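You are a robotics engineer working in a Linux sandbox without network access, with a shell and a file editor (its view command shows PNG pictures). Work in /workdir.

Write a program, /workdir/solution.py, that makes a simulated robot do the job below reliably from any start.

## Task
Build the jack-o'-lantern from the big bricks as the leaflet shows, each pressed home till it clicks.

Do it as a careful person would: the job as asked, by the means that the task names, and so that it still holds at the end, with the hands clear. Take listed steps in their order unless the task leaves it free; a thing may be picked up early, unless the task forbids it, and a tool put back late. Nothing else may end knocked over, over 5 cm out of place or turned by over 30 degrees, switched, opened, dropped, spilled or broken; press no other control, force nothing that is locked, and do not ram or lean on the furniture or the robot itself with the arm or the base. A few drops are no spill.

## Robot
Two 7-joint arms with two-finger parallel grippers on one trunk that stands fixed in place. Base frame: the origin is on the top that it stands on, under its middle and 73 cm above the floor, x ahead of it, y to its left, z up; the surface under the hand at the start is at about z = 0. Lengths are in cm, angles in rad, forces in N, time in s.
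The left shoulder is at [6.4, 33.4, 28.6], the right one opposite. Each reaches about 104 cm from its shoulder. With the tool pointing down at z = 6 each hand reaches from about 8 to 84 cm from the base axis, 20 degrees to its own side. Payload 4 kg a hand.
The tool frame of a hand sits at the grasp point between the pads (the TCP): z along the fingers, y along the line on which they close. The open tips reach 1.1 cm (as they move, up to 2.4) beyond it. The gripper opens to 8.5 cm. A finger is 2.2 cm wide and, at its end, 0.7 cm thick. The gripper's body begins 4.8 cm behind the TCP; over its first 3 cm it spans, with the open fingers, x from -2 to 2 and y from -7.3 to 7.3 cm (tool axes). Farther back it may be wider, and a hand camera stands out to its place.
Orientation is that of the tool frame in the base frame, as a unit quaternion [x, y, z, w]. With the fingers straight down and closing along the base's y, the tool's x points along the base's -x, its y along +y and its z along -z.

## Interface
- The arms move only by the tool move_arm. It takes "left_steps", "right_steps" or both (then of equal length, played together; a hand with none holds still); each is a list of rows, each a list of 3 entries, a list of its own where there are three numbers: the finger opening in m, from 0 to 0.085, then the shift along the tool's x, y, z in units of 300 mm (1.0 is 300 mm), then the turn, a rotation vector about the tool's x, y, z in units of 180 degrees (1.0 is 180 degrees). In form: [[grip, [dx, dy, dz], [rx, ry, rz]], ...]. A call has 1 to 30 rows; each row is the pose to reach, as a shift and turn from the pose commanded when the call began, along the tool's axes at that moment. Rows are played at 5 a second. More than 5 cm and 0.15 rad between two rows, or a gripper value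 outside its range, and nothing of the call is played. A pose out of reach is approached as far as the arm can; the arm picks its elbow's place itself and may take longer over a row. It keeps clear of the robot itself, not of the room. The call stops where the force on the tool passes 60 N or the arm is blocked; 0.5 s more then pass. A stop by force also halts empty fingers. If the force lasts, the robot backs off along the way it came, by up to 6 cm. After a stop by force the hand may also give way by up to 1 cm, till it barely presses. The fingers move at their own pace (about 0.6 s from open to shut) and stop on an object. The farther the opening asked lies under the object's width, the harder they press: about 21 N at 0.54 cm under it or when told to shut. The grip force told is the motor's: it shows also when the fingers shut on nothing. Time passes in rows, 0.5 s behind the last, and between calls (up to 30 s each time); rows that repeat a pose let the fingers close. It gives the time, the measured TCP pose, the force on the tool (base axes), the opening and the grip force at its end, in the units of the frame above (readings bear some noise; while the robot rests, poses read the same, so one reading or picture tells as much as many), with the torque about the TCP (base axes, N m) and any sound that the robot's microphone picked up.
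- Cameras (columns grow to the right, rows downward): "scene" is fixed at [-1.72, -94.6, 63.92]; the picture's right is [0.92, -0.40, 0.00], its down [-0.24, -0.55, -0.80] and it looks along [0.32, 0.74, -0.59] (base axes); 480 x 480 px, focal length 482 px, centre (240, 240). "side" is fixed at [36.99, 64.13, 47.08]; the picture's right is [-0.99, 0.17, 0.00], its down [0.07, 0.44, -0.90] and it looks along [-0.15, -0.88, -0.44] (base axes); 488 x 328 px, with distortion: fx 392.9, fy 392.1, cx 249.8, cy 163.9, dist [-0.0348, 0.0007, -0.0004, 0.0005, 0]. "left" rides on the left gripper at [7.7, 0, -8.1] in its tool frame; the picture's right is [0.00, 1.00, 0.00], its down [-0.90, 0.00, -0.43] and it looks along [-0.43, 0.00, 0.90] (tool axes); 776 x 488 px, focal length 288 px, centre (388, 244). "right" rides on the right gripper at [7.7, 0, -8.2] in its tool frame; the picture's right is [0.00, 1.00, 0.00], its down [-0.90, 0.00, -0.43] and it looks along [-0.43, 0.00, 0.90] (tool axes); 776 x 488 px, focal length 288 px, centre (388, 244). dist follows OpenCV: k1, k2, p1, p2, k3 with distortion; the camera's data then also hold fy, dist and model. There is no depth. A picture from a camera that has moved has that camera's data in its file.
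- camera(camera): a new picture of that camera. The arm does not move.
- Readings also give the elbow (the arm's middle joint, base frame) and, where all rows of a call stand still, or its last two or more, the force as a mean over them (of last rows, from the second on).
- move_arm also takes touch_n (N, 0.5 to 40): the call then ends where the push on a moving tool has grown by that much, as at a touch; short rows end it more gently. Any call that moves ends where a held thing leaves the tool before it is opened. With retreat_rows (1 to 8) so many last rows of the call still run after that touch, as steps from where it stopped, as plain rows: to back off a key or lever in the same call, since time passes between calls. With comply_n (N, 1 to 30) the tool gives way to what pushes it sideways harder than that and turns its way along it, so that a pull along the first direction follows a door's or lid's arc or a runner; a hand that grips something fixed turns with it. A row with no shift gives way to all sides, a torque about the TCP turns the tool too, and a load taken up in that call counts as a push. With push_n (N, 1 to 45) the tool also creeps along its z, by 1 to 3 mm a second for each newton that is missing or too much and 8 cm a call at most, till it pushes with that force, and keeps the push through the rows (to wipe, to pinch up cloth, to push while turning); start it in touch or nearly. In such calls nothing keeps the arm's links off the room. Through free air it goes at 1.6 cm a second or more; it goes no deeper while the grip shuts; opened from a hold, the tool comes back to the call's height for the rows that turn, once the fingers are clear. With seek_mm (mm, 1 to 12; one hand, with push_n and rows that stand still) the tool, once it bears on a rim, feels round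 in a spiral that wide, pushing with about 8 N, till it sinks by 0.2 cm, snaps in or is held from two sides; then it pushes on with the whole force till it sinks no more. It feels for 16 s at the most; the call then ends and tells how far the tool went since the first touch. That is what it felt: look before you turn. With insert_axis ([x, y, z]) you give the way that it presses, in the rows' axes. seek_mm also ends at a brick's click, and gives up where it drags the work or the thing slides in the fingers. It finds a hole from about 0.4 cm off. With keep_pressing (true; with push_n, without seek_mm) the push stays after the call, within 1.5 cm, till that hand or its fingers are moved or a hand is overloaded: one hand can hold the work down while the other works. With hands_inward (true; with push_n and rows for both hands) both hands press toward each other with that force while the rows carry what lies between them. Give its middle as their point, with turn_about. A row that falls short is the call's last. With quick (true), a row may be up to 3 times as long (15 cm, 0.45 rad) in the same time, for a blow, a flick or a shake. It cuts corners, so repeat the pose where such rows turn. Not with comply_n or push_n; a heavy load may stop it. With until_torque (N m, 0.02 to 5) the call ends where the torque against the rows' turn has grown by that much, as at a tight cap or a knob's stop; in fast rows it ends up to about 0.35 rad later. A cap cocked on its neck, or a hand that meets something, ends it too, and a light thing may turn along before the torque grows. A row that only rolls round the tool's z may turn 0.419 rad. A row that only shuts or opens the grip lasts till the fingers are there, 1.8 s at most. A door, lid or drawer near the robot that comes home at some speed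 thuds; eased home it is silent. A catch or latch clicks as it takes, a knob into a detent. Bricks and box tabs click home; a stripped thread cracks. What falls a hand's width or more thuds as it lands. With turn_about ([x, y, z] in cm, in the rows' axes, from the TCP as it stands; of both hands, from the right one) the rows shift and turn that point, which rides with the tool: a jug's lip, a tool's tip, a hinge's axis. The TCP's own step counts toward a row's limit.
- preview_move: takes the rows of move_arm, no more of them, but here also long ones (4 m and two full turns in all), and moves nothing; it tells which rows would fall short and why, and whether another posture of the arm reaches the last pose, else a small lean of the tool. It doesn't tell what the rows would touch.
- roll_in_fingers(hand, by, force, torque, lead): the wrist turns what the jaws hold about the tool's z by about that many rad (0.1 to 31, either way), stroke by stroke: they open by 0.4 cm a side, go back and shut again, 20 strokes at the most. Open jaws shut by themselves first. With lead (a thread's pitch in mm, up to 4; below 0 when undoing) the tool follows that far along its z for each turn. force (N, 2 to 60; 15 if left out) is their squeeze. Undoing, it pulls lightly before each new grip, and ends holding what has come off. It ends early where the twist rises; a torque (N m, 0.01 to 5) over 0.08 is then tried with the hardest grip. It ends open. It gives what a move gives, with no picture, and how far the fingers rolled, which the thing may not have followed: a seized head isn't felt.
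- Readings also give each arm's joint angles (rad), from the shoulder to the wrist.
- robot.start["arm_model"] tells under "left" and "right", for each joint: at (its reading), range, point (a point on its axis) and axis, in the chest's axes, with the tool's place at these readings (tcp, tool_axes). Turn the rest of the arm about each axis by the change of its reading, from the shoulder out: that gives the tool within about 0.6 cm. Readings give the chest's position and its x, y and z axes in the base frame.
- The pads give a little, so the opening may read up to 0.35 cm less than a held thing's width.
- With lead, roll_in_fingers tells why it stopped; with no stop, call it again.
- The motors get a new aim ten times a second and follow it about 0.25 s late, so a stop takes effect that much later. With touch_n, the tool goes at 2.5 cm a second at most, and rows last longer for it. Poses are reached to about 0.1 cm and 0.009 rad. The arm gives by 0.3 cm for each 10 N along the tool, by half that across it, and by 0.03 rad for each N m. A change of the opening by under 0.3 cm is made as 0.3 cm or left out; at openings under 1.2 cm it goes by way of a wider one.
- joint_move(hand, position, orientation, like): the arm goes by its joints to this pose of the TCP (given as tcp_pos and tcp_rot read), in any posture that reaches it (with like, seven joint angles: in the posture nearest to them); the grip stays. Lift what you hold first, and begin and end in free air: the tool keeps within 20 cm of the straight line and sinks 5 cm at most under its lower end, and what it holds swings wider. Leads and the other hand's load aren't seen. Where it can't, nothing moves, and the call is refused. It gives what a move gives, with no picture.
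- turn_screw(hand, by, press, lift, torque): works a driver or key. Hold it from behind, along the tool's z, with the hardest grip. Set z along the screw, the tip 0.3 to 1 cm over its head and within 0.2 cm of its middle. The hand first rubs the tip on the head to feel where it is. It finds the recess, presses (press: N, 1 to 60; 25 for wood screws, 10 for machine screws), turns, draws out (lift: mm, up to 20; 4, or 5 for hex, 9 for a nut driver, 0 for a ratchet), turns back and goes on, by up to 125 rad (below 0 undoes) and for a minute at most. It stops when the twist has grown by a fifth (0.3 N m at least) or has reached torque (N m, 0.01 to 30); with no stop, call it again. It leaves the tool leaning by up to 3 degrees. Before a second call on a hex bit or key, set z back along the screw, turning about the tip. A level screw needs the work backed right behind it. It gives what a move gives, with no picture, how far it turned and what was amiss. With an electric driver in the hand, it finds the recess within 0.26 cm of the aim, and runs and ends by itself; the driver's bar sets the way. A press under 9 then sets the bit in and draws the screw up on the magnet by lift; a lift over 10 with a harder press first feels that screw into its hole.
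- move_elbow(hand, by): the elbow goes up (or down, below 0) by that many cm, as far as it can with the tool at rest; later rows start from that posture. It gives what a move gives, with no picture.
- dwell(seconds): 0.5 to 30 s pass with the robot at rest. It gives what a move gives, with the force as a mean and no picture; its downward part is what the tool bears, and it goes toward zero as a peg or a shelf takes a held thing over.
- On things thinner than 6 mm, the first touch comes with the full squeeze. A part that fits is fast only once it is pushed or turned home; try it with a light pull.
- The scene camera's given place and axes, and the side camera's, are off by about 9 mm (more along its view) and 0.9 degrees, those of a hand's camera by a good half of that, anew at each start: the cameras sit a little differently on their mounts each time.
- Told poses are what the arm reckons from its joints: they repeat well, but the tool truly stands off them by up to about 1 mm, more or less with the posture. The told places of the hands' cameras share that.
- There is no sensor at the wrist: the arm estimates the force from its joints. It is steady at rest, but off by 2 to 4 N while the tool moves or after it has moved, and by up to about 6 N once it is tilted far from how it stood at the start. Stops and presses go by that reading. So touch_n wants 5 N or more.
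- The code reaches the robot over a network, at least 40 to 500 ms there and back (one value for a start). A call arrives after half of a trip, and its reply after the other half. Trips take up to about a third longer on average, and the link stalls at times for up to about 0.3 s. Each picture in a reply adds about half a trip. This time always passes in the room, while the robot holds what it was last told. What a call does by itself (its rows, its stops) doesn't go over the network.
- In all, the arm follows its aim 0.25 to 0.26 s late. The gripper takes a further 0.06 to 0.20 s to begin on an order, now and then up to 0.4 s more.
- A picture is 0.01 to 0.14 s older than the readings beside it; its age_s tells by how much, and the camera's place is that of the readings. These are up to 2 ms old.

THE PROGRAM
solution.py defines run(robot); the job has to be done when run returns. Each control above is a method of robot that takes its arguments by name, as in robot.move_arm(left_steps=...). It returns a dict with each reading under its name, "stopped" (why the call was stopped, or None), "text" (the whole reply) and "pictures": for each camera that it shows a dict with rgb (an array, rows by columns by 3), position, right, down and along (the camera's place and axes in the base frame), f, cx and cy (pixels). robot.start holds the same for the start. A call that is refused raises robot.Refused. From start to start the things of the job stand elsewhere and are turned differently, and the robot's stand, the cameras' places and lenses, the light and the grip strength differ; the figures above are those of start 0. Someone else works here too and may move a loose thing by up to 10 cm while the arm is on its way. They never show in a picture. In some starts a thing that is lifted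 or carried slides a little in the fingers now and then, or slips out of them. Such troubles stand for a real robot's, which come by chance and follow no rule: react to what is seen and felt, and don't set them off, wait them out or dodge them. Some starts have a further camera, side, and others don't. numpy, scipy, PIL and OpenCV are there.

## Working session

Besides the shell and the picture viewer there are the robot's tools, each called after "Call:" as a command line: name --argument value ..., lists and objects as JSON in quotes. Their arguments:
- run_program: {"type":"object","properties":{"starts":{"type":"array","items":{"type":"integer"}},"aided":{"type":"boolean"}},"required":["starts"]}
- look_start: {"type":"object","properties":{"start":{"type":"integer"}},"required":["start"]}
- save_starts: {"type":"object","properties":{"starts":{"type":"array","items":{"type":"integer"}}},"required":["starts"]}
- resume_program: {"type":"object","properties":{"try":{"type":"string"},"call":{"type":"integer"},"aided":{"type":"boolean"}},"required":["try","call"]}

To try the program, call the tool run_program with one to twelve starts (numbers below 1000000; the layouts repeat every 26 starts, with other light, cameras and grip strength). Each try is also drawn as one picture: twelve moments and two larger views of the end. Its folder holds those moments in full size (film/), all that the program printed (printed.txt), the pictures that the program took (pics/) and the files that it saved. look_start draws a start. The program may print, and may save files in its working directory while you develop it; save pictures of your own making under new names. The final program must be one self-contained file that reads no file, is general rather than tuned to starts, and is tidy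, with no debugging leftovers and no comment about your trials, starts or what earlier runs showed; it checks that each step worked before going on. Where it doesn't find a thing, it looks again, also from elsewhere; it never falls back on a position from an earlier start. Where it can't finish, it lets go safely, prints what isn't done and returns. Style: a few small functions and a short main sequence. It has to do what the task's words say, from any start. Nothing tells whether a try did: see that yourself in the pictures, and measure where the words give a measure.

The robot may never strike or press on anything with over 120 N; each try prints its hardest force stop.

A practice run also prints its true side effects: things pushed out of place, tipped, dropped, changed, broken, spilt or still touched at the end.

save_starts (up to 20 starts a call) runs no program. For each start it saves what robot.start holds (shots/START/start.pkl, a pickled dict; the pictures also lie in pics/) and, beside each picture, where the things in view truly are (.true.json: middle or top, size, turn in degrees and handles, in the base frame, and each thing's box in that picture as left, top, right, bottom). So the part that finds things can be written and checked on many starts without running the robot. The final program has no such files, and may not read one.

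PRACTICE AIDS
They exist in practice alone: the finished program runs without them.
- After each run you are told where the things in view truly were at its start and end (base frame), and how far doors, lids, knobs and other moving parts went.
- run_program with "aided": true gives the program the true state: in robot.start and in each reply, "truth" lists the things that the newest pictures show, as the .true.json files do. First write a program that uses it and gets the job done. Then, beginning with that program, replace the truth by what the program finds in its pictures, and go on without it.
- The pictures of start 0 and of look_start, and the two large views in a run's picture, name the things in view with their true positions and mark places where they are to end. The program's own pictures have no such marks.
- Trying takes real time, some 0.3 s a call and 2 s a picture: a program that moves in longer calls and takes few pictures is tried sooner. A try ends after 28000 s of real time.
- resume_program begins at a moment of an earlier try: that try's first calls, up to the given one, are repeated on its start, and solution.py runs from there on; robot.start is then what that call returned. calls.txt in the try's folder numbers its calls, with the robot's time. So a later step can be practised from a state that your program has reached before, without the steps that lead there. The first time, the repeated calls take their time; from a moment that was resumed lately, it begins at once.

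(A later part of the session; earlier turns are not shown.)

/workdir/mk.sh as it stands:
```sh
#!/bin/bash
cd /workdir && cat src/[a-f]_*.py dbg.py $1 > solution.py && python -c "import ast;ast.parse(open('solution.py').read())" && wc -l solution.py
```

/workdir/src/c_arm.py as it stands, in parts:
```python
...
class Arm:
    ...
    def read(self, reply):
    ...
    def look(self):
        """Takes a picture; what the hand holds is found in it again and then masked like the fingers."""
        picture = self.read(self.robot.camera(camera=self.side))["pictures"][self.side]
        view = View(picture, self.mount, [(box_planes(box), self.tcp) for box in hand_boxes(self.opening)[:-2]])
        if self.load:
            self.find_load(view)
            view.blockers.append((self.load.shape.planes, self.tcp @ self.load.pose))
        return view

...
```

```bash
cd /workdir; cat src/b_vision.py; cat src/d_room.py
```

```text
# ---------------------------------------------------------------- pictures

class View:
    """A picture with the pose of its camera and the solids that block parts of it."""

    def __init__(self, picture, mount, blockers=()):
        self.told = np.eye(4)
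        self.told[:3] = np.column_stack([picture[key] for key in ("right", "down", "along", "position")])
        self.told[:3, :3] = Rotation.from_matrix(self.told[:3, :3]).as_matrix()
        self.remount(mount)
        self.f, self.centre = picture["f"], np.array([picture["cx"], picture["cy"]]) - 0.5
        self.rgb = cv2.GaussianBlur(picture["rgb"].astype(np.float32), (0, 0), 0.7)
        self.linear = cv2.GaussianBlur((picture["rgb"].astype(np.float32) / 255 + 0.04) ** 2.3, (0, 0), 0.7)
        self.blockers = list(blockers)

        # Against the picture's own grey and as logarithms: red over green, green over blue, and green.
        log = np.log(self.rgb + 4)
        neutral = (np.ptp(log, axis=2) < 0.5) & (self.rgb[..., 1] > 50)
        red, green, blue = np.moveaxis(log - np.median(log[neutral] if neutral.any() else log[0], axis=0), 2, 0)
        self.warm, self.deep, self.light = red - green, green - blue, green

    def remount(self, mount):
        self.pose = self.told @ mount
        self.eye = self.pose[:3, 3]

    def colour_masks(self):
        warm, red = self.warm, self.warm + self.light
        masks = {("green",): warm < -0.35,
                 ("orange",): (warm > 0.45) & (red > -0.3),
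                 ("yellow",): (warm > 0.1) & (warm < 0.45) & (self.deep > 1.1) & (red > -0.5),
                 ("black", "brown"): (warm > -0.35) & np.where(warm > 0.35, red < -0.3, self.light < -1.15)}
        return {colours: cv2.morphologyEx(mask.astype(np.uint8), cv2.MORPH_OPEN, np.ones((3, 3))) > 0
                for colours, mask in masks.items()}

    def project(self, points):
        local = (points - self.eye) @ self.pose[:3, :3]
        return self.centre + self.f * local[..., :2] / local[..., 2:].clip(0.1)

    def scale_at(self, point):
        """Pixels per cm at this point."""
        return self.f / max((point - self.eye) @ self.pose[:3, 2], 1)

    def on_level(self, pixels, z):
        """Where the rays through these pixels meet the height z."""
        flat = (np.asarray(pixels, float) - self.centre) / self.f
        rays = flat @ self.pose[:3, :2].T + self.pose[:3, 2]
        return self.eye + rays * (z - self.eye[2]) / np.minimum(rays[..., 2:], -0.05)

    def sample(self, pixels):
        return cv2.remap(self.linear, pixels.astype(np.float32), None, cv2.INTER_LINEAR, borderMode=cv2.BORDER_REPLICATE)

    def shows(self, points, margin=4, solids=()):
        pixels = self.project(points)
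        inside = ((pixels > margin) & (pixels < np.array(self.rgb.shape[1::-1]) - margin)).all(1)
        return inside & ~hidden(points, self.eye, [*self.blockers, *solids])

    def edges_near(self, points, directions, is_rim, reach):
        """Looks across each model edge: how far the picture's edge is (px), its contrast, and px per cm of shift."""
        pixels = self.project(points)
        along = self.project(points + 0.01 * directions) - pixels
        across = np.column_stack([along[:, 1], -along[:, 0]]) / norm(along, axis=1, keepdims=True).clip(1e-9)
        steps = np.arange(-reach - 1.5, reach + 1.6, 0.5)
        profile = self.sample(pixels[:, None] + steps[:, None] * across[:, None])
        change = profile[:, 2:] - profile[:, :-2]
        contrast = 3.5 * norm(change / profile[:, 1:-1] ** 0.78, axis=2)[:, 1:-1]
        contrast[is_rim[:, None] & (change.sum(2)[:, 1:-1] > 0)] = 0

        # An edge is located in linear light, where blur does not shift it toward its dark side.
        slope = norm(change, axis=2)
        left, mid, right = slope[:, :-2], slope[:, 1:-1], slope[:, 2:]
        contrast[(mid < left) | (mid <= right)] = 0
        best = np.arange(len(points)), (contrast * np.exp(-0.5 * (steps[2:-2] / reach) ** 2)).argmax(1)
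        bend = np.minimum(left[best] + right[best] - 2 * mid[best], -1e-9)
        offset = steps[2:-2][best[1]] + 0.25 * np.clip((left[best] - right[best]) / bend, -1, 1)
        gain = np.column_stack([((self.project(points + 0.01 * axis) - pixels) * across).sum(1) for axis in np.eye(3)])
        return offset, contrast[best], gain * 100


Fit = namedtuple("Fit", "pose found missing share")


def fit(bodies, guess, views, leeway):
    """Moves a rigid group of bodies until its edges lie on the pictures' edges.

    leeway says how far each of the six coordinates, in the group's axes, may be off the guess.
    found and missing count the visible edge samples with and without a match.
    """
    points = edge_points(bodies)
    directions = np.vstack([shape.edges[:, 3:6] @ at[:3, :3].T for shape, at in bodies])
    is_rim = np.concatenate([shape.edges[:, 6] > 0 for shape, _ in bodies])
    stiffness, T = np.diag(1 / np.square(np.array(leeway, float))), guess
    scale = max(view.scale_at(guess[:3, 3]) for view in views)
    for stage, reach in enumerate(np.maximum((0.4 * scale, 0.25 * scale, 0.12 * scale, 0), (4, 3, 2, 1.5))):
        solids = [(shape.planes, at) for shape, at in placed(bodies, T)]
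        shown = [view.shows(moved(T, points), solids=solids) & ~(is_rim & (stage == 0)) for view in views]
        for _ in range(3):
            normal, pull = stiffness.copy(), -stiffness @ twist_of(inv(guess) @ T)
            found = missing = 0
            for view, use in zip(views, shown):
                if not use.any():
                    continue
                offset, contrast, gain = view.edges_near(moved(T, points[use]), directions[use] @ T[:3, :3].T,
                                                         is_rim[use], reach)
                gain = gain @ T[:3, :3]
                rows = np.hstack([gain, np.radians(np.cross(points[use], gain))])
                weight = contrast ** 2 / (contrast ** 2 + 0.5 ** 2) / (1 + (2 * offset / reach) ** 2) / reach ** 2
                normal += rows.T @ (rows * weight[:, None])
                pull += rows.T @ (offset * weight)
                matched = (np.abs(offset) < 1) & (contrast > 0.35)
                found, missing = found + matched.sum(), missing + (~matched).sum()
            step = np.linalg.solve(normal, pull)
            T = T @ pose(step[:3], step[3:])
    return Fit(T, found, missing, found / (found + missing + 1))


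# ---------------------------------------------------------------- finding things

Sighting = namedtuple("Sighting", "body quality")
Guess = namedtuple("Guess", "score body odds leeway")
MAP_LEVEL, MAP_CELL = 1.5, 0.12
UPRIGHT, UPSIDE_DOWN, HALF_TURN = np.eye(4), DOWN, pose(turn=(0, 0, 180))
ON_END, ON_OTHER_END, ON_SIDE, ON_OTHER_SIDE = (pose(turn=t) for t in ((0, -90, 0), (0, 90, 0), (90, 0, 0), (-90, 0, 0)))


def find_mat(views):
    """The low and the high corner of the largest grey rectangle on the wooden table."""
    xs, ys = np.arange(6, 64, 0.25), np.arange(-90, 90, 0.25)
    cells = lattice(xs, ys, [MAT_TOP])
    votes, weights = np.full(len(cells), -0.001), np.full(len(cells), 0.01)
    for view in views:
        warm, light = view.warm, view.light
        use = np.flatnonzero(view.shows(cells))
        u, v = view.project(cells[use]).round().astype(int).T
        weight = (view.eye[2] / norm(cells[use] - view.eye, axis=1)) ** 6
        votes[use] += weight * np.select([(abs(warm - 0.1) > 0.25) | (light < -1), warm < 0.1], [-0.2, 1], -1.5)[v, u]
        weights[use] += weight
    sums = np.cumsum((votes / weights).reshape(len(xs), -1), axis=0)
    best = (0,)
    for near, far in itertools.combinations(range(len(xs)), 2):
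        along = np.cumsum(sums[far] - sums[near])
        gain = along - np.minimum.accumulate(along)
        end = gain.argmax()
        best = max(best, (gain[end], near, along[:end + 1].argmin(), far, end))
    if best[0] < 10000:
        raise Stuck("the mat was not found")
    return np.array([(xs[best[1]], ys[best[2]]), (xs[best[3]], ys[best[4]])]) + [[-0.15], [0.4]]


def silhouette(view, body):
    return cv2.convexHull(view.project(moved(body.pose, body.shape.outline)).astype(np.float32))[:, 0]


def painted(size, polygon, grow=0):
    mask = cv2.fillConvexPoly(np.zeros(size, np.uint8), (polygon * 8).round().astype(np.int32), 1, shift=3)
    return cv2.dilate(mask, np.ones((2 * grow + 1,) * 2)) > 0


def largest_blob(mask):
    _, labels, stats, _ = cv2.connectedComponentsWithStats(mask.astype(np.uint8))
    return labels == stats[1:, cv2.CC_STAT_AREA].argmax() + 1


def rests(shape):
    """The different faces that a part can lie on."""
    if shape is BASE:
        return [UPRIGHT]
    return [UPRIGHT, UPSIDE_DOWN, ON_END, ON_SIDE, ON_OTHER_SIDE][:{4: 3, 2: 4, 1: 5}[shape.turns]]


def resting(shape, turn, xy, level):
    """The part in this orientation with its middle over xy and its lowest point at this level."""
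    low = moved(turn, shape.outline - shape.middle)[:, 2].min()
    return Body(shape, pose((*xy, level - low)) @ turn @ pose(-shape.middle))


def best_cover(view, votes, origin, shape, rest, level, slant):
    """Turns and shifts a resting part until its silhouette covers the most votes on a map of the level MAP_LEVEL."""
    start = origin + np.array(votes.shape[::-1]) * MAP_CELL / 2
    best = 0, None
    for yaw in np.arange(0, 360 / shape.turns if abs(rest[2, 2]) > 0.5 else 360, min(12, 30 / norm(shape.half))):
        body = resting(shape, slant @ pose(turn=(0, 0, yaw)) @ rest, start, level)
        outline = view.on_level(silhouette(view, body), MAP_LEVEL)[:, :2] / MAP_CELL
        corner = outline.min(0)
        size = np.ceil(outline.max(0) - corner).astype(int)[::-1] + 1
        if (size <= votes.shape).all():
            stencil = painted(size, outline - corner).astype(np.float32)
            _, cover, _, place = cv2.minMaxLoc(cv2.matchTemplate(votes, stencil, cv2.TM_CCORR))
            if cover > best[0]:
                best = cover, Body(shape, pose((*(origin + (place - corner) * MAP_CELL), 0)) @ body.pose)
    return best


def hole_votes(view, body):
    """Counts the part's stud holes that show as dark spots, less those that don't."""
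    shape, at = body
    if not shape.studs or shape.colour == "black" or moved(inv(at), view.eye)[2] < 0.4 * norm(view.eye - at[:3, 3]):
        return 0
    studs = np.array(shape.studs)
    studs = studs[view.shows(moved(at, studs))]
    spots = studs[:, None] + 0.42 * np.vstack([np.zeros(3), AROUND])
    light = np.log(view.sample(view.project(moved(at, spots))).sum(2)) if len(studs) else np.zeros((0, 2))
    return np.clip((light[:, 1:].mean(1) - light[:, 0]) / 0.25 - 1, -1, 1).sum()


def leeway_on_ground(body, leaning):
    """How far a resting part's pose may be off, in its own axes."""
    height, tilt = (0.5, 3) if body.shape is BASE else (0.12, 4) if leaning else (0.05, 0.3)
    axes = np.abs(body.pose[:3, :3].T).round()
    return np.concatenate([axes @ (1, 1, height), axes @ (tilt, tilt, 15)]).clip(0.05)


def overlap(a, b):
    """Whether two sightings contradict each other."""
    if BASE in (a.shape, b.shape):
        return a.shape is b.shape
    return any((abs(moved(inv(one.pose), middle_of(other)) - one.shape.middle) < one.shape.extent + 0.55).all()
               for one, other in ((a, b), (b, a)))


class Room:
    """What is known of the mat, the loose parts, the base plate and what has been built on it."""

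    def __init__(self, views, posts):
        self.mat = (_, low), (far, high) = find_mat(views)
        self.sightings, self.built = [], []
        self.bearing = np.array([0, -1, 0])
        leaflet = np.array([(0, -22, 0), (12, 22, 32)]), pose((far + 0.5, (low + high) / 2, 0), (0, 20, 0))
        bracket = np.array([(-8, -3.5, 7), (8.2, 3.5, 50)]), np.eye(4)
        self.fixtures = [leaflet, bracket] + [(np.array([(-5, -2.1, 0), (5, 2.1, 45)]), pose((*post, 0), (0, 0, yaw)))
                                              for post in posts for yaw in (0, 45, 90, 135)]
        self.leaflet = moved(leaflet[1], lattice([0], np.arange(-22, 23), np.arange(30)))
        rings = [(*(post + 5 * np.array([np.cos(t), np.sin(t)])), z)
                 for post in posts for t in np.arange(24) * np.pi / 12 for z in range(45)]
        self.posts = np.vstack([rings, lattice([8.2], np.arange(-3, 4), np.arange(7, 13))])

    def parts(self, *shapes):
        return [body for body, _ in self.sightings if body.shape in (shapes or KINDS)]

    def site(self):
        return next((body.pose for body in self.parts(BASE)), None)

    def group(self, shape=BASE):
        return [Body(shape, np.eye(4)), *(self.built if shape is BASE else [])]

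    def structure(self):
        return [] if self.site() is None else placed(self.group(), self.site())

    def forget(self, body):
        self.sightings = [old for old in self.sightings if not overlap(old.body, body)]

    def note(self, body, quality):
        """Takes a sighting over unless a much better one contradicts it."""
        if all(quality > 0.7 * old.quality for old in self.sightings if overlap(old.body, body)):
            self.forget(body)
            self.sightings.append(Sighting(body, quality))
            if body.shape is BASE:
                self.bearing = body.pose[:3, 0]

    def set_site(self, site, quality=np.inf):
        self.forget(Body(BASE, site))
        self.note(Body(BASE, site), quality)

    def inside_mat(self, xy):
        """How far points are inside the mat's edge; negative outside."""
        return np.minimum(xy - self.mat[0], self.mat[1] - xy).min(-1)

    def above_ground(self, points):
        return points[..., 2] - np.where(self.inside_mat(points[..., :2]) > -0.15, MAT_TOP, 0)

    def plausible(self, body):
        """Whether a part could rest like this: not sunk into the mat, not hanging in the air, not part of the plate."""
        outline, middle = moved(body.pose, body.shape.outline), middle_of(body)
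        if body.shape is LEAF and self.over_plate(middle[:2]):
            return False
        sunk = np.minimum(self.inside_mat(outline[:, :2]), MAT_TOP - outline[:, 2]).max() > 0.35
        return body.shape is BASE or not sunk and (outline[:, 2].min() < 0.5 or self.inside_mat(middle[:2]) > -0.5)

    def over_plate(self, xy):
        return any((abs(moved(inv(at), np.append(xy, 1))[:2]) < BASE.half).all() for _, at in self.parts(BASE))

    def supports(self, xy, shape):
        """The level and the slant of each way in which a part may be supported there."""
        depth, radius = self.inside_mat(xy), norm(shape.half)
        out = [(level, UPRIGHT) for level, may in ((MAT_TOP, depth > -1.5), (0, depth < 0)) if may]
        if -radius - 1 < depth < 1.5:
            edge = np.concatenate([xy - self.mat[0], self.mat[1] - xy]).argmin()
            axis = np.array([(0, -1, 0), (1, 0, 0), (0, 1, 0), (-1, 0, 0)][edge])
            out += [(0, pose(turn=axis * slope / radius)) for slope in (32, 52)]
        if shape is not BASE and self.over_plate(xy):
            out.append((MAT_TOP + PLATE + STUD_HEIGHT, UPRIGHT))
        return out

    def judged(self, view):
        """The pixels that show the table near the mat, from steeply enough above."""
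        rows, cols = view.rgb.shape[:2]
        grid = np.stack(np.meshgrid(np.arange(2, cols, 4), np.arange(2, rows, 4)), -1)
        points = view.on_level(grid.reshape(-1, 2), MAT_TOP)
        good = (self.inside_mat(points[:, :2]) > -16) & (norm(points - view.eye, axis=1) < 1.7 * view.eye[2])
        good[good] = view.shows(points[good], 0, [(box_planes(box), at) for box, at in self.fixtures])
        small = good.reshape(grid.shape[:2]).astype(np.uint8)
        return cv2.resize(small, (cols, rows), interpolation=cv2.INTER_NEAREST) > 0

    def guesses(self, view, votes, blob, shapes):
        """The kinds of part and ways of resting whose silhouettes explain a blob best."""
        spots = view.on_level(np.argwhere(blob)[:, ::-1], MAP_LEVEL)[:, :2]
        low, high = spots.min(0) - 1.5, spots.max(0) + 1.5
        xs, ys = np.meshgrid(*(np.arange(a, b, MAP_CELL) for a, b in zip(low, high)))
        pixels = view.project(np.dstack([xs, ys, np.full_like(xs, MAP_LEVEL)])).astype(np.float32)
        vote_map, out = cv2.remap(votes, pixels, None, cv2.INTER_LINEAR), []
        for shape in shapes:
            for (level, slant), rest in itertools.product(self.supports((low + high) / 2, shape), rests(shape)):
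                cover, body = best_cover(view, vote_map, low, shape, rest, level, slant)
                odds = (1 if rest is UPRIGHT else 0.85) * (1 if slant is UPRIGHT else 0.95)
                if body:
                    out.append(Guess(cover * odds, body, odds, leeway_on_ground(body, slant is not UPRIGHT)))
        return sorted(out, key=lambda guess: -guess.score)[:10]

    def identify(self, view, votes, blob, shapes):
        """The part that explains a blob best, with the share of its edges that were found."""
        best = 0, None, 0
        for _, (shape, at), odds, leeway in self.guesses(view, votes, blob, shapes):
            scale = view.scale_at(at[:3, 3])
            if shape is BASE and at[:3, 0] @ self.bearing < 0:
                at = at @ HALF_TURN
            result = fit(self.group(shape), at, [view], leeway)
            body = Body(shape, result.pose)
            cover = votes[painted(votes.shape, silhouette(view, body))].sum() / scale ** 2
            score = odds * (cover + 0.04 * (result.found - result.missing) + hole_votes(view, body))
            if score > best[0] and self.plausible(body):
                best = score, body, result.share
        return best[1:]

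    def sight(self, view, mask, usable, kinds, focus=None):
        """Explains the blobs of one colour, largest first: yields each part with the quality of its sighting."""
        seen = usable.copy()
        while (mask & usable).any():
            blob = largest_blob(mask & usable)
            if blob.sum() < 2.5 * (view.f / view.eye[2]) ** 2:
                return
            if focus is not None and norm(view.on_level(np.argwhere(blob)[:, ::-1], MAP_LEVEL) - focus, axis=1).min() > 11:
                mask = mask & ~blob
                continue
            colour = "brown" if np.median(view.warm[blob]) > 0.33 else "black"
            shapes = [shape for shape in kinds if shape.colour == colour] or kinds
            body, share = self.identify(view, (usable * (2 * mask - 1)).astype(np.float32), blob, shapes)
            if body:
                outline = silhouette(view, body)
                wider = outline + 0.35 * (outline - outline.mean(0))
                patch, surround = painted(mask.shape, outline, 2), painted(mask.shape, wider)
                shown = min(1, (surround & seen).sum() / cv2.contourArea(wider))
                fringe = (mask & usable & surround & ~patch).sum() / (1 + (surround & ~patch).sum())
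                if DEBUG is not None: DEBUG.append((body,share,shown,fringe,np.median(view.warm[blob]),hole_votes(view,body))) #dbg
                if share > 0.55 and shown > (0.5 if body.shape is BASE else 0.92) and fringe < 0.4:
                    yield body, view.scale_at(body.pose[:3, 3]) * share * shown ** 4
                if fringe < 0.4 and (patch & blob).any():
                    blob = patch
                    usable &= ~(patch & (body.shape is not BASE))
            mask = mask & ~blob

    def recognise(self, view, body):
        """Notes a part again if its edges are where they were, whatever glare has done to its colour."""
        result = fit(self.group(body.shape), body.pose, [view], leeway_on_ground(body, 3 < lean_of(body.pose) % 90 < 87))
        if result.share > 0.65 and result.found > 20 and not any(overlap(body, old.body) for old in self.sightings):
            self.note(Body(body.shape, result.pose), view.scale_at(body.pose[:3, 3]) * result.share / 2)

    def update(self, view, focus=None, shapes=(BASE, *KINDS)):
        """Finds the parts in a picture, and forgets those that are plainly no longer where they were."""
        usable = self.judged(view)
        for colours, mask in view.colour_masks().items():
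            kinds = [shape for shape in shapes if shape.colour in colours]
            if not kinds:
                continue
            for body in self.parts(*kinds):
                patch = painted(mask.shape, silhouette(view, body)) & usable
                in_view = patch.sum() > 0.7 * cv2.contourArea(silhouette(view, body))
                if body.shape is not BASE and in_view and mask[patch].mean() < 0.15:
                    self.forget(body)
                    self.recognise(view, body)
            for body, quality in self.sight(view, mask, usable, kinds, focus):
                self.note(body, quality)
            for body in self.structure()[1:]:
                usable &= ~painted(mask.shape, silhouette(view, body), 4)


def camera_mount(room, views):
    """How the camera truly sits on the hand, from pictures of the base plate that were taken from different sides."""
    sights = [(view, plate.pose) for view in views
              for plate, _ in room.sight(view, view.colour_masks()["green",], room.judged(view), [BASE])]
    if len(sights) < 3:
        return None
    corners = BASE.outline[:8]
    level = MAT_TOP if np.median([lean_of(plate) for _, plate in sights]) < 2.5 else 0

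    def errors(x):
        mount, true = pose(x[:3], x[3:6]), moved(sights[0][1] @ pose(x[6:9], x[9:]), corners)
        offsets = [view.project(moved(view.pose @ inv(view.told @ mount), true)) - view.project(moved(plate, corners))
                   for view, plate in sights]
        return np.concatenate([np.ravel(offsets), x[:6] / 0.5, [(true[:, 2].min() - level) / 0.02]])

    solution = least_squares(errors, np.zeros(12), loss="soft_l1")
    log('mount', solution.x[:6].round(2), len(sights), 'rms', solution.fun[:-7].std().round(2), 'level', solution.fun[-1].round(1)) #dbg
    return pose(solution.x[:3], solution.x[3:6])
DEBUG=None #dbg
```

```bash
cd /workdir; cat src/e_plan.py
```

```text
# ---------------------------------------------------------------- planning

Plan = namedtuple("Plan", "cost arm part tcp width hold goal")
Obstacles = namedtuple("Obstacles", "loose solid")
DRAG_OPENING = 2.5


def obstacles(room, apart=None, later=()):
    """Points on the loose parts, which may be brushed, and on everything that may not."""
    loose = [body for body in room.parts() if body is not apart]
    structure = room.structure() + placed(later, room.site())
    return Obstacles(edge_points(loose), np.vstack([edge_points(structure), room.leaflet, room.posts]))


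def pose_cost(arm, room, tcp, openings, things):
    """How awkward it is to come in to this pose along the tool's axis; infinite if it can't be done."""
    cost = max(arm.strain(tcp), arm.strain(backed(tcp, APPROACH)))
    for opening in openings if cost < np.inf else ():
        boxes = hand_boxes(opening)
        corners = moved(tcp, box_corners(boxes))
        loose = gaps(tcp, boxes, things.loose)
        solid = np.minimum(gaps(tcp, boxes, things.solid), gaps(backed(tcp, APPROACH), boxes, things.solid))
        if (room.above_ground(corners).min(1) < MARGINS / 2).any() or (solid < MARGINS).any() or (loose < 0.05).any():
            return np.inf
        off_end = np.maximum(room.mat[0, 1] - corners[..., 1], corners[..., 1] - room.mat[1, 1])[corners[..., 2] < 13]
        cost += (0.6 - loose).clip(0).max() * 2 + (2 - solid[2:]).clip(0).max() / 4 + off_end.max(initial=3) / 10 - 0.3
    return cost


def travel_cost(arm, tcp):
    away = twist_of(inv(arm.tcp) @ tcp)
    return norm(away[:3]) / 150 + norm(away[3:]) / 600 + 0.15 * min(1, norm(away[:3]) / 10 + norm(away[3:]) / 30)


def building_holds(seat):
    """Tool poses, in the part's frame, that leave the fingers clear of the neighbours and press over the support."""
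    shape, outward = seat.shape, np.sign(seat.pose[0, 3] * seat.pose[0, 0])
    best = {ORANGE_1: 0.5, ORANGE_2: -0.35, SLOPE: -0.25}.get(shape, 0) * outward
    slides = [0, -0.8, 0.8] if shape.half[0] > 2 else [0]
    height = (0.65 if shape.height == BRICK else 0.1) + tip_depth(2 * shape.half[1])
    return [(abs(slide), tool_at((best + slide, 0, height), yaw)) for slide in slides for yaw in (0, 180)]


def seat_holds(arms, room, site, seat):
    """The arms and holds with which a seat can be reached, with their costs."""
    things = Obstacles(np.empty((0, 3)), np.vstack([room.leaflet, room.posts]))
    for arm, (cost, hold) in itertools.product(arms, building_holds(seat)):
        cost += pose_cost(arm, room, site @ seat.pose @ hold, [2 * seat.shape.half[1] + SPARE], things)
        if cost < np.inf:
            yield cost, arm, hold


def building_plans(room, part, holds, later=()):
    """The ways to take a part straight from where it lies to a seat that is reached with these holds."""
    things, width = obstacles(room, part, later), 2 * part.shape.half[1]
    for (cost, arm, hold), turn in itertools.product(holds, np.arange(0, 360, 360 / part.shape.turns)):
        tcp = part.pose @ pose(turn=(0, 0, turn)) @ hold
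        if lean_of(part.pose) < 30:
            cost += pose_cost(arm, room, tcp, [width + SPARE, width], things) + travel_cost(arm, tcp)
            if cost < np.inf:
                yield Plan(cost, arm, part, tcp, width, inv(hold), None)


def next_holds(arms, room, shape):
    """The holds for the next seat of this kind; all of them as long as that seat is out of reach."""
    seat = next(seat for seat in SEATS[len(room.built):] + SEATS if seat.shape is shape)
    return list(seat_holds(arms, room, room.site(), seat)) or [(cost, arm, hold) for arm in arms
                                                               for cost, hold in building_holds(seat)]


def flips_needed(shape, T):
    """How many quarter turns in the fingers it takes to stand a part upright."""
    x, y, z = T[2, :3]
    return 0 if z > 0.7 else 2 if z < -0.7 or shape is SLOPE and abs(y) > 0.7 else 1


def off_ground(room, tcp, width):
    """The pose, raised as far as the fingertips need."""
    tips = moved(tcp, box_corners(hand_boxes(width)[:2]))
    return raised(tcp, max(0, 0.13 - room.above_ground(tips).min()))


def moving_holds(room, part):
    """Grips at any slant on a part that lies in any way: cost, tool pose and width, the best first."""
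    shape, at = part
    inside = moved(at, shape.middle + shape.extent * lattice(*[np.linspace(-0.9, 0.9, 9)] * 3))
    holds = []
    for axis, sign in itertools.product((1, 2) if shape is SLOPE else (1, 0, 2), (1, -1)):
        across, studs = sign * at[:3, axis], STUD_HEIGHT * (axis == 2 and bool(shape.studs))
        if abs(across[2]) > 0.5:
            continue
        width = 2 * shape.extent[axis] + studs
        middle = moved(at, shape.middle + (-0.4 * (shape is SLOPE), 0, studs / 2))
        level = tool_at(middle, heading(across) + 90) @ pose(turn=(-np.degrees(np.arcsin(across[2])), 0, 0))
        for pitch, roll, slide in itertools.product((0, 15, -15, 30, -30, 40, -40, 50, -50, 60, -60), (0, 15, -15), (0, 0.7, -0.7)):
            tcp = level @ pose((slide, 0, 0), (0, pitch, 0))
            tcp = off_ground(room, backed(tcp, tip_depth(width) - 0.35), width)
            local = moved(inv(tcp), inside)
            area = ((abs(local[:, 0]) < 1.1) & (local[:, 2] < tip_depth(width))).mean() * 8 * shape.extent.prod() / width
            if area > 0.25:
                cost = (pitch / 60) ** 2 + abs(roll) / 15 + abs(slide) / 7 + 0.3 / area + width / 10 + (axis == 2)
                holds.append((cost, tcp, roll, width))
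    return sorted(holds, key=lambda hold: hold[0])


def free_spots(room, part, keep_clear=()):
    """Places on the mat with room for the fingers round a part, the nearest and roomiest first."""
    (near_edge, low), (far_edge, high) = room.mat
    spots = lattice(np.arange(near_edge + 4, far_edge - 6, 2), np.arange(low + 5, high - 5, 2))
    round_site = moved(room.site(), lattice(np.arange(-11, 12), np.arange(-7, 8), [0]))
    taken = np.vstack([obstacles(room, part).loose, round_site, *keep_clear])
    space = cKDTree(taken[:, :2]).query(spots)[0] - norm(part.shape.half)
    cost = norm(spots - middle_of(part)[:2], axis=1) / 30 + (4 - space).clip(0) / 2
    return [spots[k] for k in np.argsort(cost) if space[k] > 1.5]


def setting_down(arm, room, part, hold, width, spots, holds):
    """A tool pose that leaves a held part where it is easier to take, with its cost; None if there is none."""
    things = obstacles(room, part)
    spots = [xy for xy in spots if norm(xy - arm.shoulder[:2]) < 75
             and any(32 < norm(xy - builder.shoulder[:2]) < 64 for _, builder, _ in holds)]
    ways = [rest for rest in (UPRIGHT, ON_END, ON_OTHER_END, ON_SIDE, ON_OTHER_SIDE)
            if (rest @ inv(hold))[2, 2] < -0.48 and abs((rest @ inv(hold))[2, 1]) < 0.3
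            and flips_needed(part.shape, rest) <= flips_needed(part.shape, part.pose)]
    for rest, xy in itertools.product(sorted(ways, key=lambda rest: flips_needed(part.shape, rest)), spots[:40]):
        bodies = [resting(part.shape, pose(turn=(0, 0, yaw)) @ rest, xy, MAT_TOP) for yaw in range(0, 360, 30)]
        goals = [off_ground(room, body.pose @ inv(hold), width) for body in bodies]
        for goal in sorted(goals, key=lambda T: arm.strain(T) + travel_cost(arm, T))[:4]:
            cost = pose_cost(arm, room, goal, [width + SPARE], things)
            if cost < 1 and (rest is not UPRIGHT or any(building_plans(room, Body(part.shape, goal @ hold), holds))):
                return cost + 3 * flips_needed(part.shape, rest), goal
    return None


def moving_plans(arms, room, part, keep_clear=()):
    """A few ways to take a part and put it down somewhere better."""
    things, spots, holds = obstacles(room, part), free_spots(room, part, keep_clear), next_holds(arms, room, part.shape)
    grips = []
    for (cost, aligned, roll, width), arm in itertools.product(moving_holds(room, part), arms):
        tcp = off_ground(room, aligned @ pose((0, 0, 2)) @ pose(turn=(roll, 0, 0)) @ pose((0, 0, -2)), width)
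        cost += pose_cost(arm, room, tcp, [width + SPARE, width], things) + travel_cost(arm, tcp)
        if cost < np.inf:
            grips.append(Plan(cost, arm, part, tcp, width, inv(aligned) @ part.pose, None))
    left = flips_needed(part.shape, part.pose)
    plans = []
    for plan in sorted(grips, key=lambda plan: plan.cost)[:60]:
        end = setting_down(plan.arm, room, part, plan.hold, plan.width, spots, holds)
        if end:
            plans.append(plan._replace(cost=plan.cost + end[0], goal=end[1]))
        if sum(plan.cost < 3 * max(left, 1) + 1 for plan in plans) >= 3:
            break
    return plans


def levelled(site):
    return pose((*site[:2, 3], MAT_TOP), (0, 0, heading(site[:3, 0])))


def good_site(arms, room, site, margin):
    """Whether the plate lies flat, bears a push on the whole wall, and has all seats in easy reach."""
    footprint = moved(site, lattice((-6.4, 6.4), (-1.6, 1.6), [0]))
    if lean_of(site) > 2 or room.inside_mat(footprint[:, :2]).min() < 0.5 + 5 * margin:
        return False
    return all(any(cost < 1.3 - margin for cost, _, _ in seat_holds(arms, room, site, seat)) for seat in SEATS)


def swept(site, shift):
    """Points on the ground that the plate passes over."""
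    area = moved(site, lattice(np.linspace(-8, 8, 17), np.linspace(-4.8, 4.8, 11), [0]))
    return np.vstack([area + shift * share for share in np.linspace(0.2, 1, 5)])


def lying_on(room, area):
    tree = cKDTree(area[:, :2])
    return [part for part in room.parts() if tree.query(edge_points([part])[:, :2])[0].min() < 0.8]


def plate_shift(arms, room):
    """The shortest way to a good site that crosses the fewest parts."""
    site = levelled(room.site())
    shifts = [shift for shift in lattice(np.arange(-20, 21, 2.0), np.arange(-20, 21, 2.0), [0])
              if room.inside_mat(moved(pose(shift) @ site, BASE.outline)[:, :2]).min() > 0.5]
    for shift in sorted(shifts, key=lambda shift: norm(shift) + 5 * len(lying_on(room, swept(site, shift)))):
        if good_site(arms, room, pose(shift) @ site, 0.6):
            return shift
    raise Stuck("there is no place to build")


def dragging_plans(arms, room, shift):
    """Ways to set two fingertips between the plate's studs, where it lies over the mat, and to draw it along."""
    things, site = Obstacles(obstacles(room).loose, np.vstack([room.leaflet, room.posts])), room.site()
    for arm, spot, yaw, pitch in itertools.product(arms, lattice(np.arange(-4, 5), np.arange(-2, 3)) * PITCH,
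                                                   range(0, 360, 90), (0, 25, -25, 40, -40)):
        tips = site @ tool_at((*spot, PLATE + 1.1 * abs(np.sin(np.radians(pitch)))), yaw)
        under = moved(tips, lattice([0], (-PITCH, PITCH), [0]))
        depth = room.inside_mat(under[:, :2]).min()
        if depth < -1 or (abs(moved(inv(site), under)[:, :2]) > BASE.half - 1).any():
            continue
        tcp = backed(tool_at(tips[:3, 3], heading(tips[:3, 0])) @ pose(turn=(0, pitch, 0)), tip_depth(DRAG_OPENING))
        cost = (pitch / 40) ** 2 + max(0, 2 - depth) + norm(spot) / 8
        cost += sum(pose_cost(arm, room, raised(pose(shift * share) @ tcp, 0.3), [DRAG_OPENING], things) for share in (0, 1))
        if cost < np.inf:
            yield Plan(cost, arm, None, tcp, DRAG_OPENING, None, pose(shift) @ tcp)


def viewpoints(arm, room, point, distances):
    """Tool poses from which the camera has the point in the open part of its picture."""
    things = obstacles(room)
    for yaw, pitch, roll, distance in itertools.product(range(0, 360, 30), (0, -20, 20, -40), (0, -20, 20), distances):
        tcp = tool_at(point, yaw) @ pose(turn=(roll, pitch, 0)) @ pose((-3.5, 0, -distance))
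        if arm.strain(tcp) < 0.6 and gaps(tcp, hand_boxes(WIDE), np.vstack(things)).min() > 3:
            eye = moved(tcp, np.array([7.7, 0, -8]))
            if eye[2] - point[2] > 0.75 * norm(eye - point):
                yield tcp


def most_different(poses, first, count):
    chosen = [first]
    for _ in range(min(count, len(poses))):
        chosen.append(max(poses, key=lambda T: min(norm(twist_of(inv(other) @ T) * (2, 2, 2, 1, 1, 0.5)) for other in chosen)))
    return chosen[1:]


def route(arm, room, goal):
    """A path to the goal that is raised wherever the hand, or what it holds, would come near anything."""
    things, boxes = obstacles(room), arm.boxes()
    points = np.vstack([things.loose, edge_points(room.structure()), room.leaflet])
    top = edge_points(room.structure())[:, 2].max()

    def lift_for(tcp):
        floor = max(4, top + 0.5) if norm(tcp[:2, 3] - room.site()[:2, 3]) < 20 else 4
        for lift in np.arange(0, 30):
            at = raised(tcp, lift)
            if gaps(at, boxes, points).min() > 1.5 and moved(at, box_corners(boxes))[..., 2].min() > floor:
                return lift
        return 0

    path = arm.sweep(goal)
    lifts = [lift_for(tcp) for tcp in path]
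    lifts = [max(lifts[max(0, k - 1):k + 2]) for k in range(len(path))]
    return [raised(tcp, lift) for tcp, lift in zip(path, lifts)] + [goal]
```

```bash
cd /workdir; python - <<'E'
import re
p='src/c_arm.py'; s=open(p).read()
s=s.replace('picture = self.read(self.robot.camera(camera=self.side))["pictures"][self.side]','picture = self.robot.camera(camera=self.side)["pictures"][self.side]')
open(p,'w').write(s)
E
./mk.sh
```

```text
1409 solution.py
```

Call:
run_program --starts '[0]'

```text
start 0: the program ran to its end; ended at 520 s after 235 calls; force stops 0; side effects: none; picture: runs/022_start0/film.png
truly, at the start (base frame, cm): green base plate middle [31.0, -23.6, 1.4], turned -89.0 degrees; orange two-by-three brick middle [41.5, -49.2, 2.1], turned -165.0 degrees; orange two-by-three brick middle [20.0, -48.6, 2.1], turned 137.0 degrees; orange two-by-two brick middle [19.7, -54.7, 2.1], turned 11.0 degrees; black two-by-four brick middle [45.1, -3.3, 2.1], turned -41.0 degrees; orange two-by-two brick middle [44.9, -37.0, 2.1], turned -45.0 degrees; orange two-by-three brick middle [21.1, -16.5, 2.1], turned 133.0 degrees; yellow two-by-two brick middle [46.7, -30.7, 2.1], turned -16.0 degrees; orange two-by-three brick middle [27.0, -50.7, 2.1], turned 167.0 degrees; orange one-by-two brick middle [30.3, 5.8, 2.1], turned 6.0 degrees; black two-by-two brick middle [32.9, -6.4, 2.1], turned 58.0 degrees; orange two-by-two brick middle [47.6, -51.3, 2.1], turned 120.0 degrees; black two-by-two brick middle [23.6, -1.3, 2.1], turned 69.0 degrees; orange one-by-two brick middle [18.2, -1.6, 2.1], turned 46.0 degrees; orange two-by-two sloped brick middle [20.7, -8.8, 2.1], turned 180.0 degrees; orange two-by-four brick middle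 [46.3, 13.2, 2.1], turned 81.0 degrees
truly, at the end (base frame, cm): green base plate middle [38.4, -43.8, 1.4], turned 94.0 degrees; orange two-by-three brick middle [38.4, -41.4, 2.9], turned -86.0 degrees; orange two-by-three brick middle [20.0, -48.6, 2.1], turned 137.0 degrees; orange two-by-two brick middle [19.7, -54.7, 2.1], turned 11.0 degrees; black two-by-four brick middle [45.1, -3.3, 2.1], turned -41.0 degrees; orange two-by-two brick middle [45.2, -35.5, 2.1], turned -45.0 degrees; orange two-by-three brick middle [38.5, -46.2, 2.7], turned -86.0 degrees; yellow two-by-two brick middle [46.7, -30.7, 2.1], turned -16.0 degrees; orange two-by-three brick middle [44.1, -18.4, 2.1], turned 90.0 degrees; orange one-by-two brick middle [30.3, 5.8, 2.1], turned 6.0 degrees; black two-by-two brick middle [32.9, -6.4, 2.1], turned 58.0 degrees; orange two-by-two brick middle [47.6, -51.3, 2.1], turned 120.0 degrees; black two-by-two brick middle [23.6, -1.3, 2.1], turned 69.0 degrees; orange one-by-two brick middle [18.2, -1.6, 2.1], turned 46.0 degrees; orange two-by-two sloped brick middle [20.7, -8.8, 2.1], turned 180.0 degrees; orange two-by-four brick middle [46.3, 13.2, 2.1], turned 81.0 degrees
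Not done, as the structure is not where it was. Still to be built: orange 2x3, black 2x4, orange 2x2, orange 2x2, yellow 2x2, orange 2x3, orange 2x3, orange 2x2, black 2x2, black 2x2, orange 2x1, orange 2x1, orange 2x4, orange slope, orange slope, green 2x3 plate, brown 2x2, brown tile.
```

```bash
cd /workdir; cat runs/022_start0/log.txt | cut -c1-260
```

```text
[41] mount [-0.29  0.36 -0.13  0.11 -0.18  0.02] 6 rms 0.27 level 0.5
[41] mount [-0.29  0.36 -0.13  0.11 -0.18  0.02] 6 rms 0.27 level 0.5
[56] mount [ 0.45 -0.27 -0.37  0.52 -0.39 -0.01] 6 rms 0.22 level -0.2
[56] mount [ 0.45 -0.27 -0.37  0.52 -0.43  0.06] 6 rms 0.21 level -0.2
[56] found ['orange 2x4 [46.4 13.1  1.9] 0', 'green 2x3 plate [ 33.5 -29.9   1.2] 0', 'orange 2x2 [ 19.7 -54.8   1.9] 0', 'orange 2x2 [ 47.6 -51.3   1.9] 0', 'brown tile [ 42.1 -56.5   1.2] 0', 'orange 2x3 [ 41.6 -49.3   1.9] 0', 'green 2x3 plate [16.4  8.3  0
[56] site [ 31.  -23.7   0.9] -89 0.3
[58] take orange 2x3 [ 21.2 -16.6   1.9] left  tilt 0 lean 0 cost 0.1
[63]   hold [-0.06  0.04 -0.1  -0.07  0.18 -0.16] 0.9 106 3.15
[65]   hold [-0.01  0.02  0.06 -0.1  -0.2   0.25] 0.89 104 3.15
[65]   site [ 0.    0.01 -0.   -0.18  0.04 -0.05] 0.96 436
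[68]   hold [-0.    0.04 -0.01  0.03 -0.07 -0.09] 0.91 106 3.15
[68]   site [-0.01  0.04 -0.01 -0.13  0.03  0.03] 0.94 402
[69]   down (0, 0) [ 0.06 -0.02 -0.3  -0.    0.13  0.14] 7.0 False
[70]   push 11 [ 0.06 -0.02 -0.28 -0.01  0.29  0.14] 10.7 False
[72]   hold [-0.01 -0.01 -0.02  0.05  0.07 -0.02] 0.87 102 3.15
[72]   site [-0.05  0.01  0.47  0.02  0.35  0.29] 0.94 408
[73]   down (-0.06, 0) [-0.01  0.    0.21  0.14  0.13 -0.04] 0.1 False
[74]   push 11 [ 0.1  -0.02  0.25 -0.01 -0.19 -0.04] 10.7 False
[75]   push 16 [ 0.07 -0.04  0.49 -0.01 -0.19 -0.04] 13.3 True
[77] BUILT 1
[81] take orange 2x3 [ 41.5 -49.2   1.9] right  tilt 0 lean 0 cost 0.9
[86]   hold [-0.02 -0.    0.03  0.03  0.33  0.14] 0.91 115 3.15
[88]   hold [ 0.02  0.08  0.   -0.1  -0.21  0.17] 0.91 107 3.15
[88]   site [-0.06 -0.03  0.02 -0.13  0.05  0.28] 0.95 384
[91]   hold [-0.06  0.03  0.02  0.04 -0.03 -0.09] 0.88 102 3.15
[91]   site [-0.05  0.06  0.   -0.18  0.15 -0.01] 0.88 340
[92]   down (0, 0) [-0.03 -0.06 -0.23 -0.1  -0.02 -0.17] 12.3 False
[93]   push 11 [-0.02 -0.06 -0.23 -0.1  -0.02 -0.17] 10.0 False
[96]   hold [ 0.05 -0.06 -0.01  0.08 -0.07 -0.08] 0.9 105 3.15
[96]   site [ 0.02 -0.02  0.11  0.43 -0.44 -0.47] 0.46 193
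[96] TROUBLE the structure is not where it was [ 30.9 -26.    5.3]
[100]   hold [-0.04 -0.06 -0.01  0.09  0.58 -0.03] 0.97 115 3.15
[102]   hold [ 0.07  0.03  0.   -0.08 -0.53 -0.  ] 0.95 112 3.15
[104]   hold [-0.06 -0.07  0.01  0.04  0.05  0.19] 0.94 110 3.15
[105]   set down [ 38.12 -42.38   2.84] 0 True
[109] TROUBLE the orange 2x3 is no longer where it was [ 38.1 -42.4   9.5]
[118] take orange 2x3 [ 27.1 -50.6   1.8] right  tilt 0 lean 0 cost 1.8
[123]   hold [ 0.05  0.03 -0.06 -0.03  0.17  0.08] 0.88 103 3.15
[125]   hold [-0.04  0.03 -0.02 -0.02 -0.09  0.1 ] 0.89 104 3.15
[125]   site [-1.37 -0.   -0.04 -0.   -0.05 -0.67] 0.01 4
[125] TROUBLE the structure is not where it was [ 31.1 -25.9   8.2]
[129]   hold [-0.06 -0.07  0.02  0.11  0.3   0.01] 0.87 110 3.15
[131]   hold [ 0.06  0.    0.03  0.   -0.34 -0.05] 0.94 119 3.15
[133]   hold [ 0.03 -0.03 -0.02 -0.05  0.04  0.07] 0.91 106 3.15
[134]   set down [ 36.05 -56.38   0.85] 0 False
[138] take orange 2x3 [ 36.  -56.4   1.8] right  tilt 0 lean 0 cost 0.9
[143]   hold [-0.03  0.01 -0.07 -0.02  0.5   0.25] 0.89 112 3.15
[145]   hold [ 0.01  0.05  0.03 -0.06  0.03  0.03] 0.87 102 3.15
[145]   site [ 2.04 -0.02 -0.18  0.01 -0.21  0.86] 0.04 16
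[145] TROUBLE the structure is not where it was [ 31.  -26.    8.2]
[149]   hold [-0.05 -0.05 -0.    0.12  0.23 -0.02] 0.91 107 3.15
[151]   hold [ 0.07  0.01  0.   -0.   -0.09 -0.12] 0.94 111 3.15
[153]   hold [ 0.01 -0.05 -0.    0.08 -0.02  0.1 ] 0.94 111 3.15
[154]   set down [ 32.11 -56.41   0.89] 0 False
[158] take orange 2x3 [ 32.1 -56.5   1.8] right  tilt 0 lean 0 cost 1.2
[163]   hold [-0.   -0.04 -0.    0.05  0.06  0.19] 0.89 105 3.15
[166]   hold [-0.02  0.1  -0.01 -0.06 -0.27  0.1 ] 0.88 103 3.15
[166]   site [ 1.99 -0.04 -0.2   0.01 -0.21 -0.6 ] 0.04 15
[166] TROUBLE the structure is not where it was [ 31.1 -26.    8.2]
[170]   hold [-0.02 -0.02 -0.01  0.06  0.1  -0.09] 0.89 105 3.15
[172]   hold [ 0.07 -0.01  0.05  0.04 -0.   -0.25] 0.97 115 3.15
[174]   hold [-0.04 -0.04 -0.   -0.01  0.03  0.13] 0.89 106 3.15
[175]   set down [ 32.12 -56.37   0.91] 0 True
[179] take orange 2x3 [ 32.1 -56.4   1.8] right  tilt 0 lean 0 cost 1.2
[184]   hold [ 0.08 -0.03 -0.03 -0.03  0.37 -0.04] 0.93 109 3.15
[187]   hold [-0.03  0.1  -0.   -0.19 -0.15  0.06] 0.91 105 3.15
[187]   site [-0.16 -0.01  0.   -0.02  0.01 -0.62] 0.02 9
[187] TROUBLE the structure is not where it was [ 31.1 -26.    8.1]
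[191]   hold [-0.03 -0.06  0.01  0.14  0.37 -0.03] 0.94 111 3.15
[193]   hold [ 0.09 -0.04 -0.01 -0.01 -0.33 -0.09] 0.97 113 3.15
[195]   hold [-0.04 -0.04  0.01  0.    0.11  0.06] 0.91 107 3.15
[196]   set down [ 30.12 -56.39   0.89] 0 False
[200] take orange 2x3 [ 30.1 -56.4   1.9] right  tilt 0 lean 0 cost 1.3
[205]   hold [ 0.01 -0.05 -0.02  0.01 -0.13  0.12] 0.91 107 3.15
[208]   hold [ 0.02  0.14  0.01 -0.11 -0.14  0.14] 0.86 100 3.15
[208]   site [-1.43  0.02 -0.02 -0.02  0.02 -1.26] 0.01 3
[208] TROUBLE the structure is not where it was [ 31.1 -25.9   8.1]
[212]   hold [-0.09 -0.08  0.05 -0.03  0.99 -0.06] 0.9 106 3.15
[214]   hold [ 0.07 -0.02 -0.05  0.13 -0.71 -0.12] 0.96 121 3.15
[216]   hold [ 0.03  0.01  0.05 -0.11 -0.07  0.11] 0.89 112 3.15
[217]   set down [ 30.11 -58.39   0.91] 0 False
[221] take orange 2x3 [ 30.2 -58.4   1.8] right  tilt 0 lean 0 cost 1.2
[226]   hold [-0.01 -0.01 -0.08 -0.03  0.43  0.43] 0.88 109 3.15
[228]   hold [-0.04  0.06  0.04 -0.02 -0.18 -0.04] 0.87 103 3.15
[228]   site [-1.39 -0.01 -0.02  0.   -0.04 -0.51] 0.01 3
[228] TROUBLE the structure is not where it was [ 31.1 -26.    8.1]
[231]   hold [ 0.03 -0.03 -0.01  0.09  0.12 -0.07] 0.92 108 3.15
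[232]   set down [ 44.05 -18.39   0.82] 0 False
```

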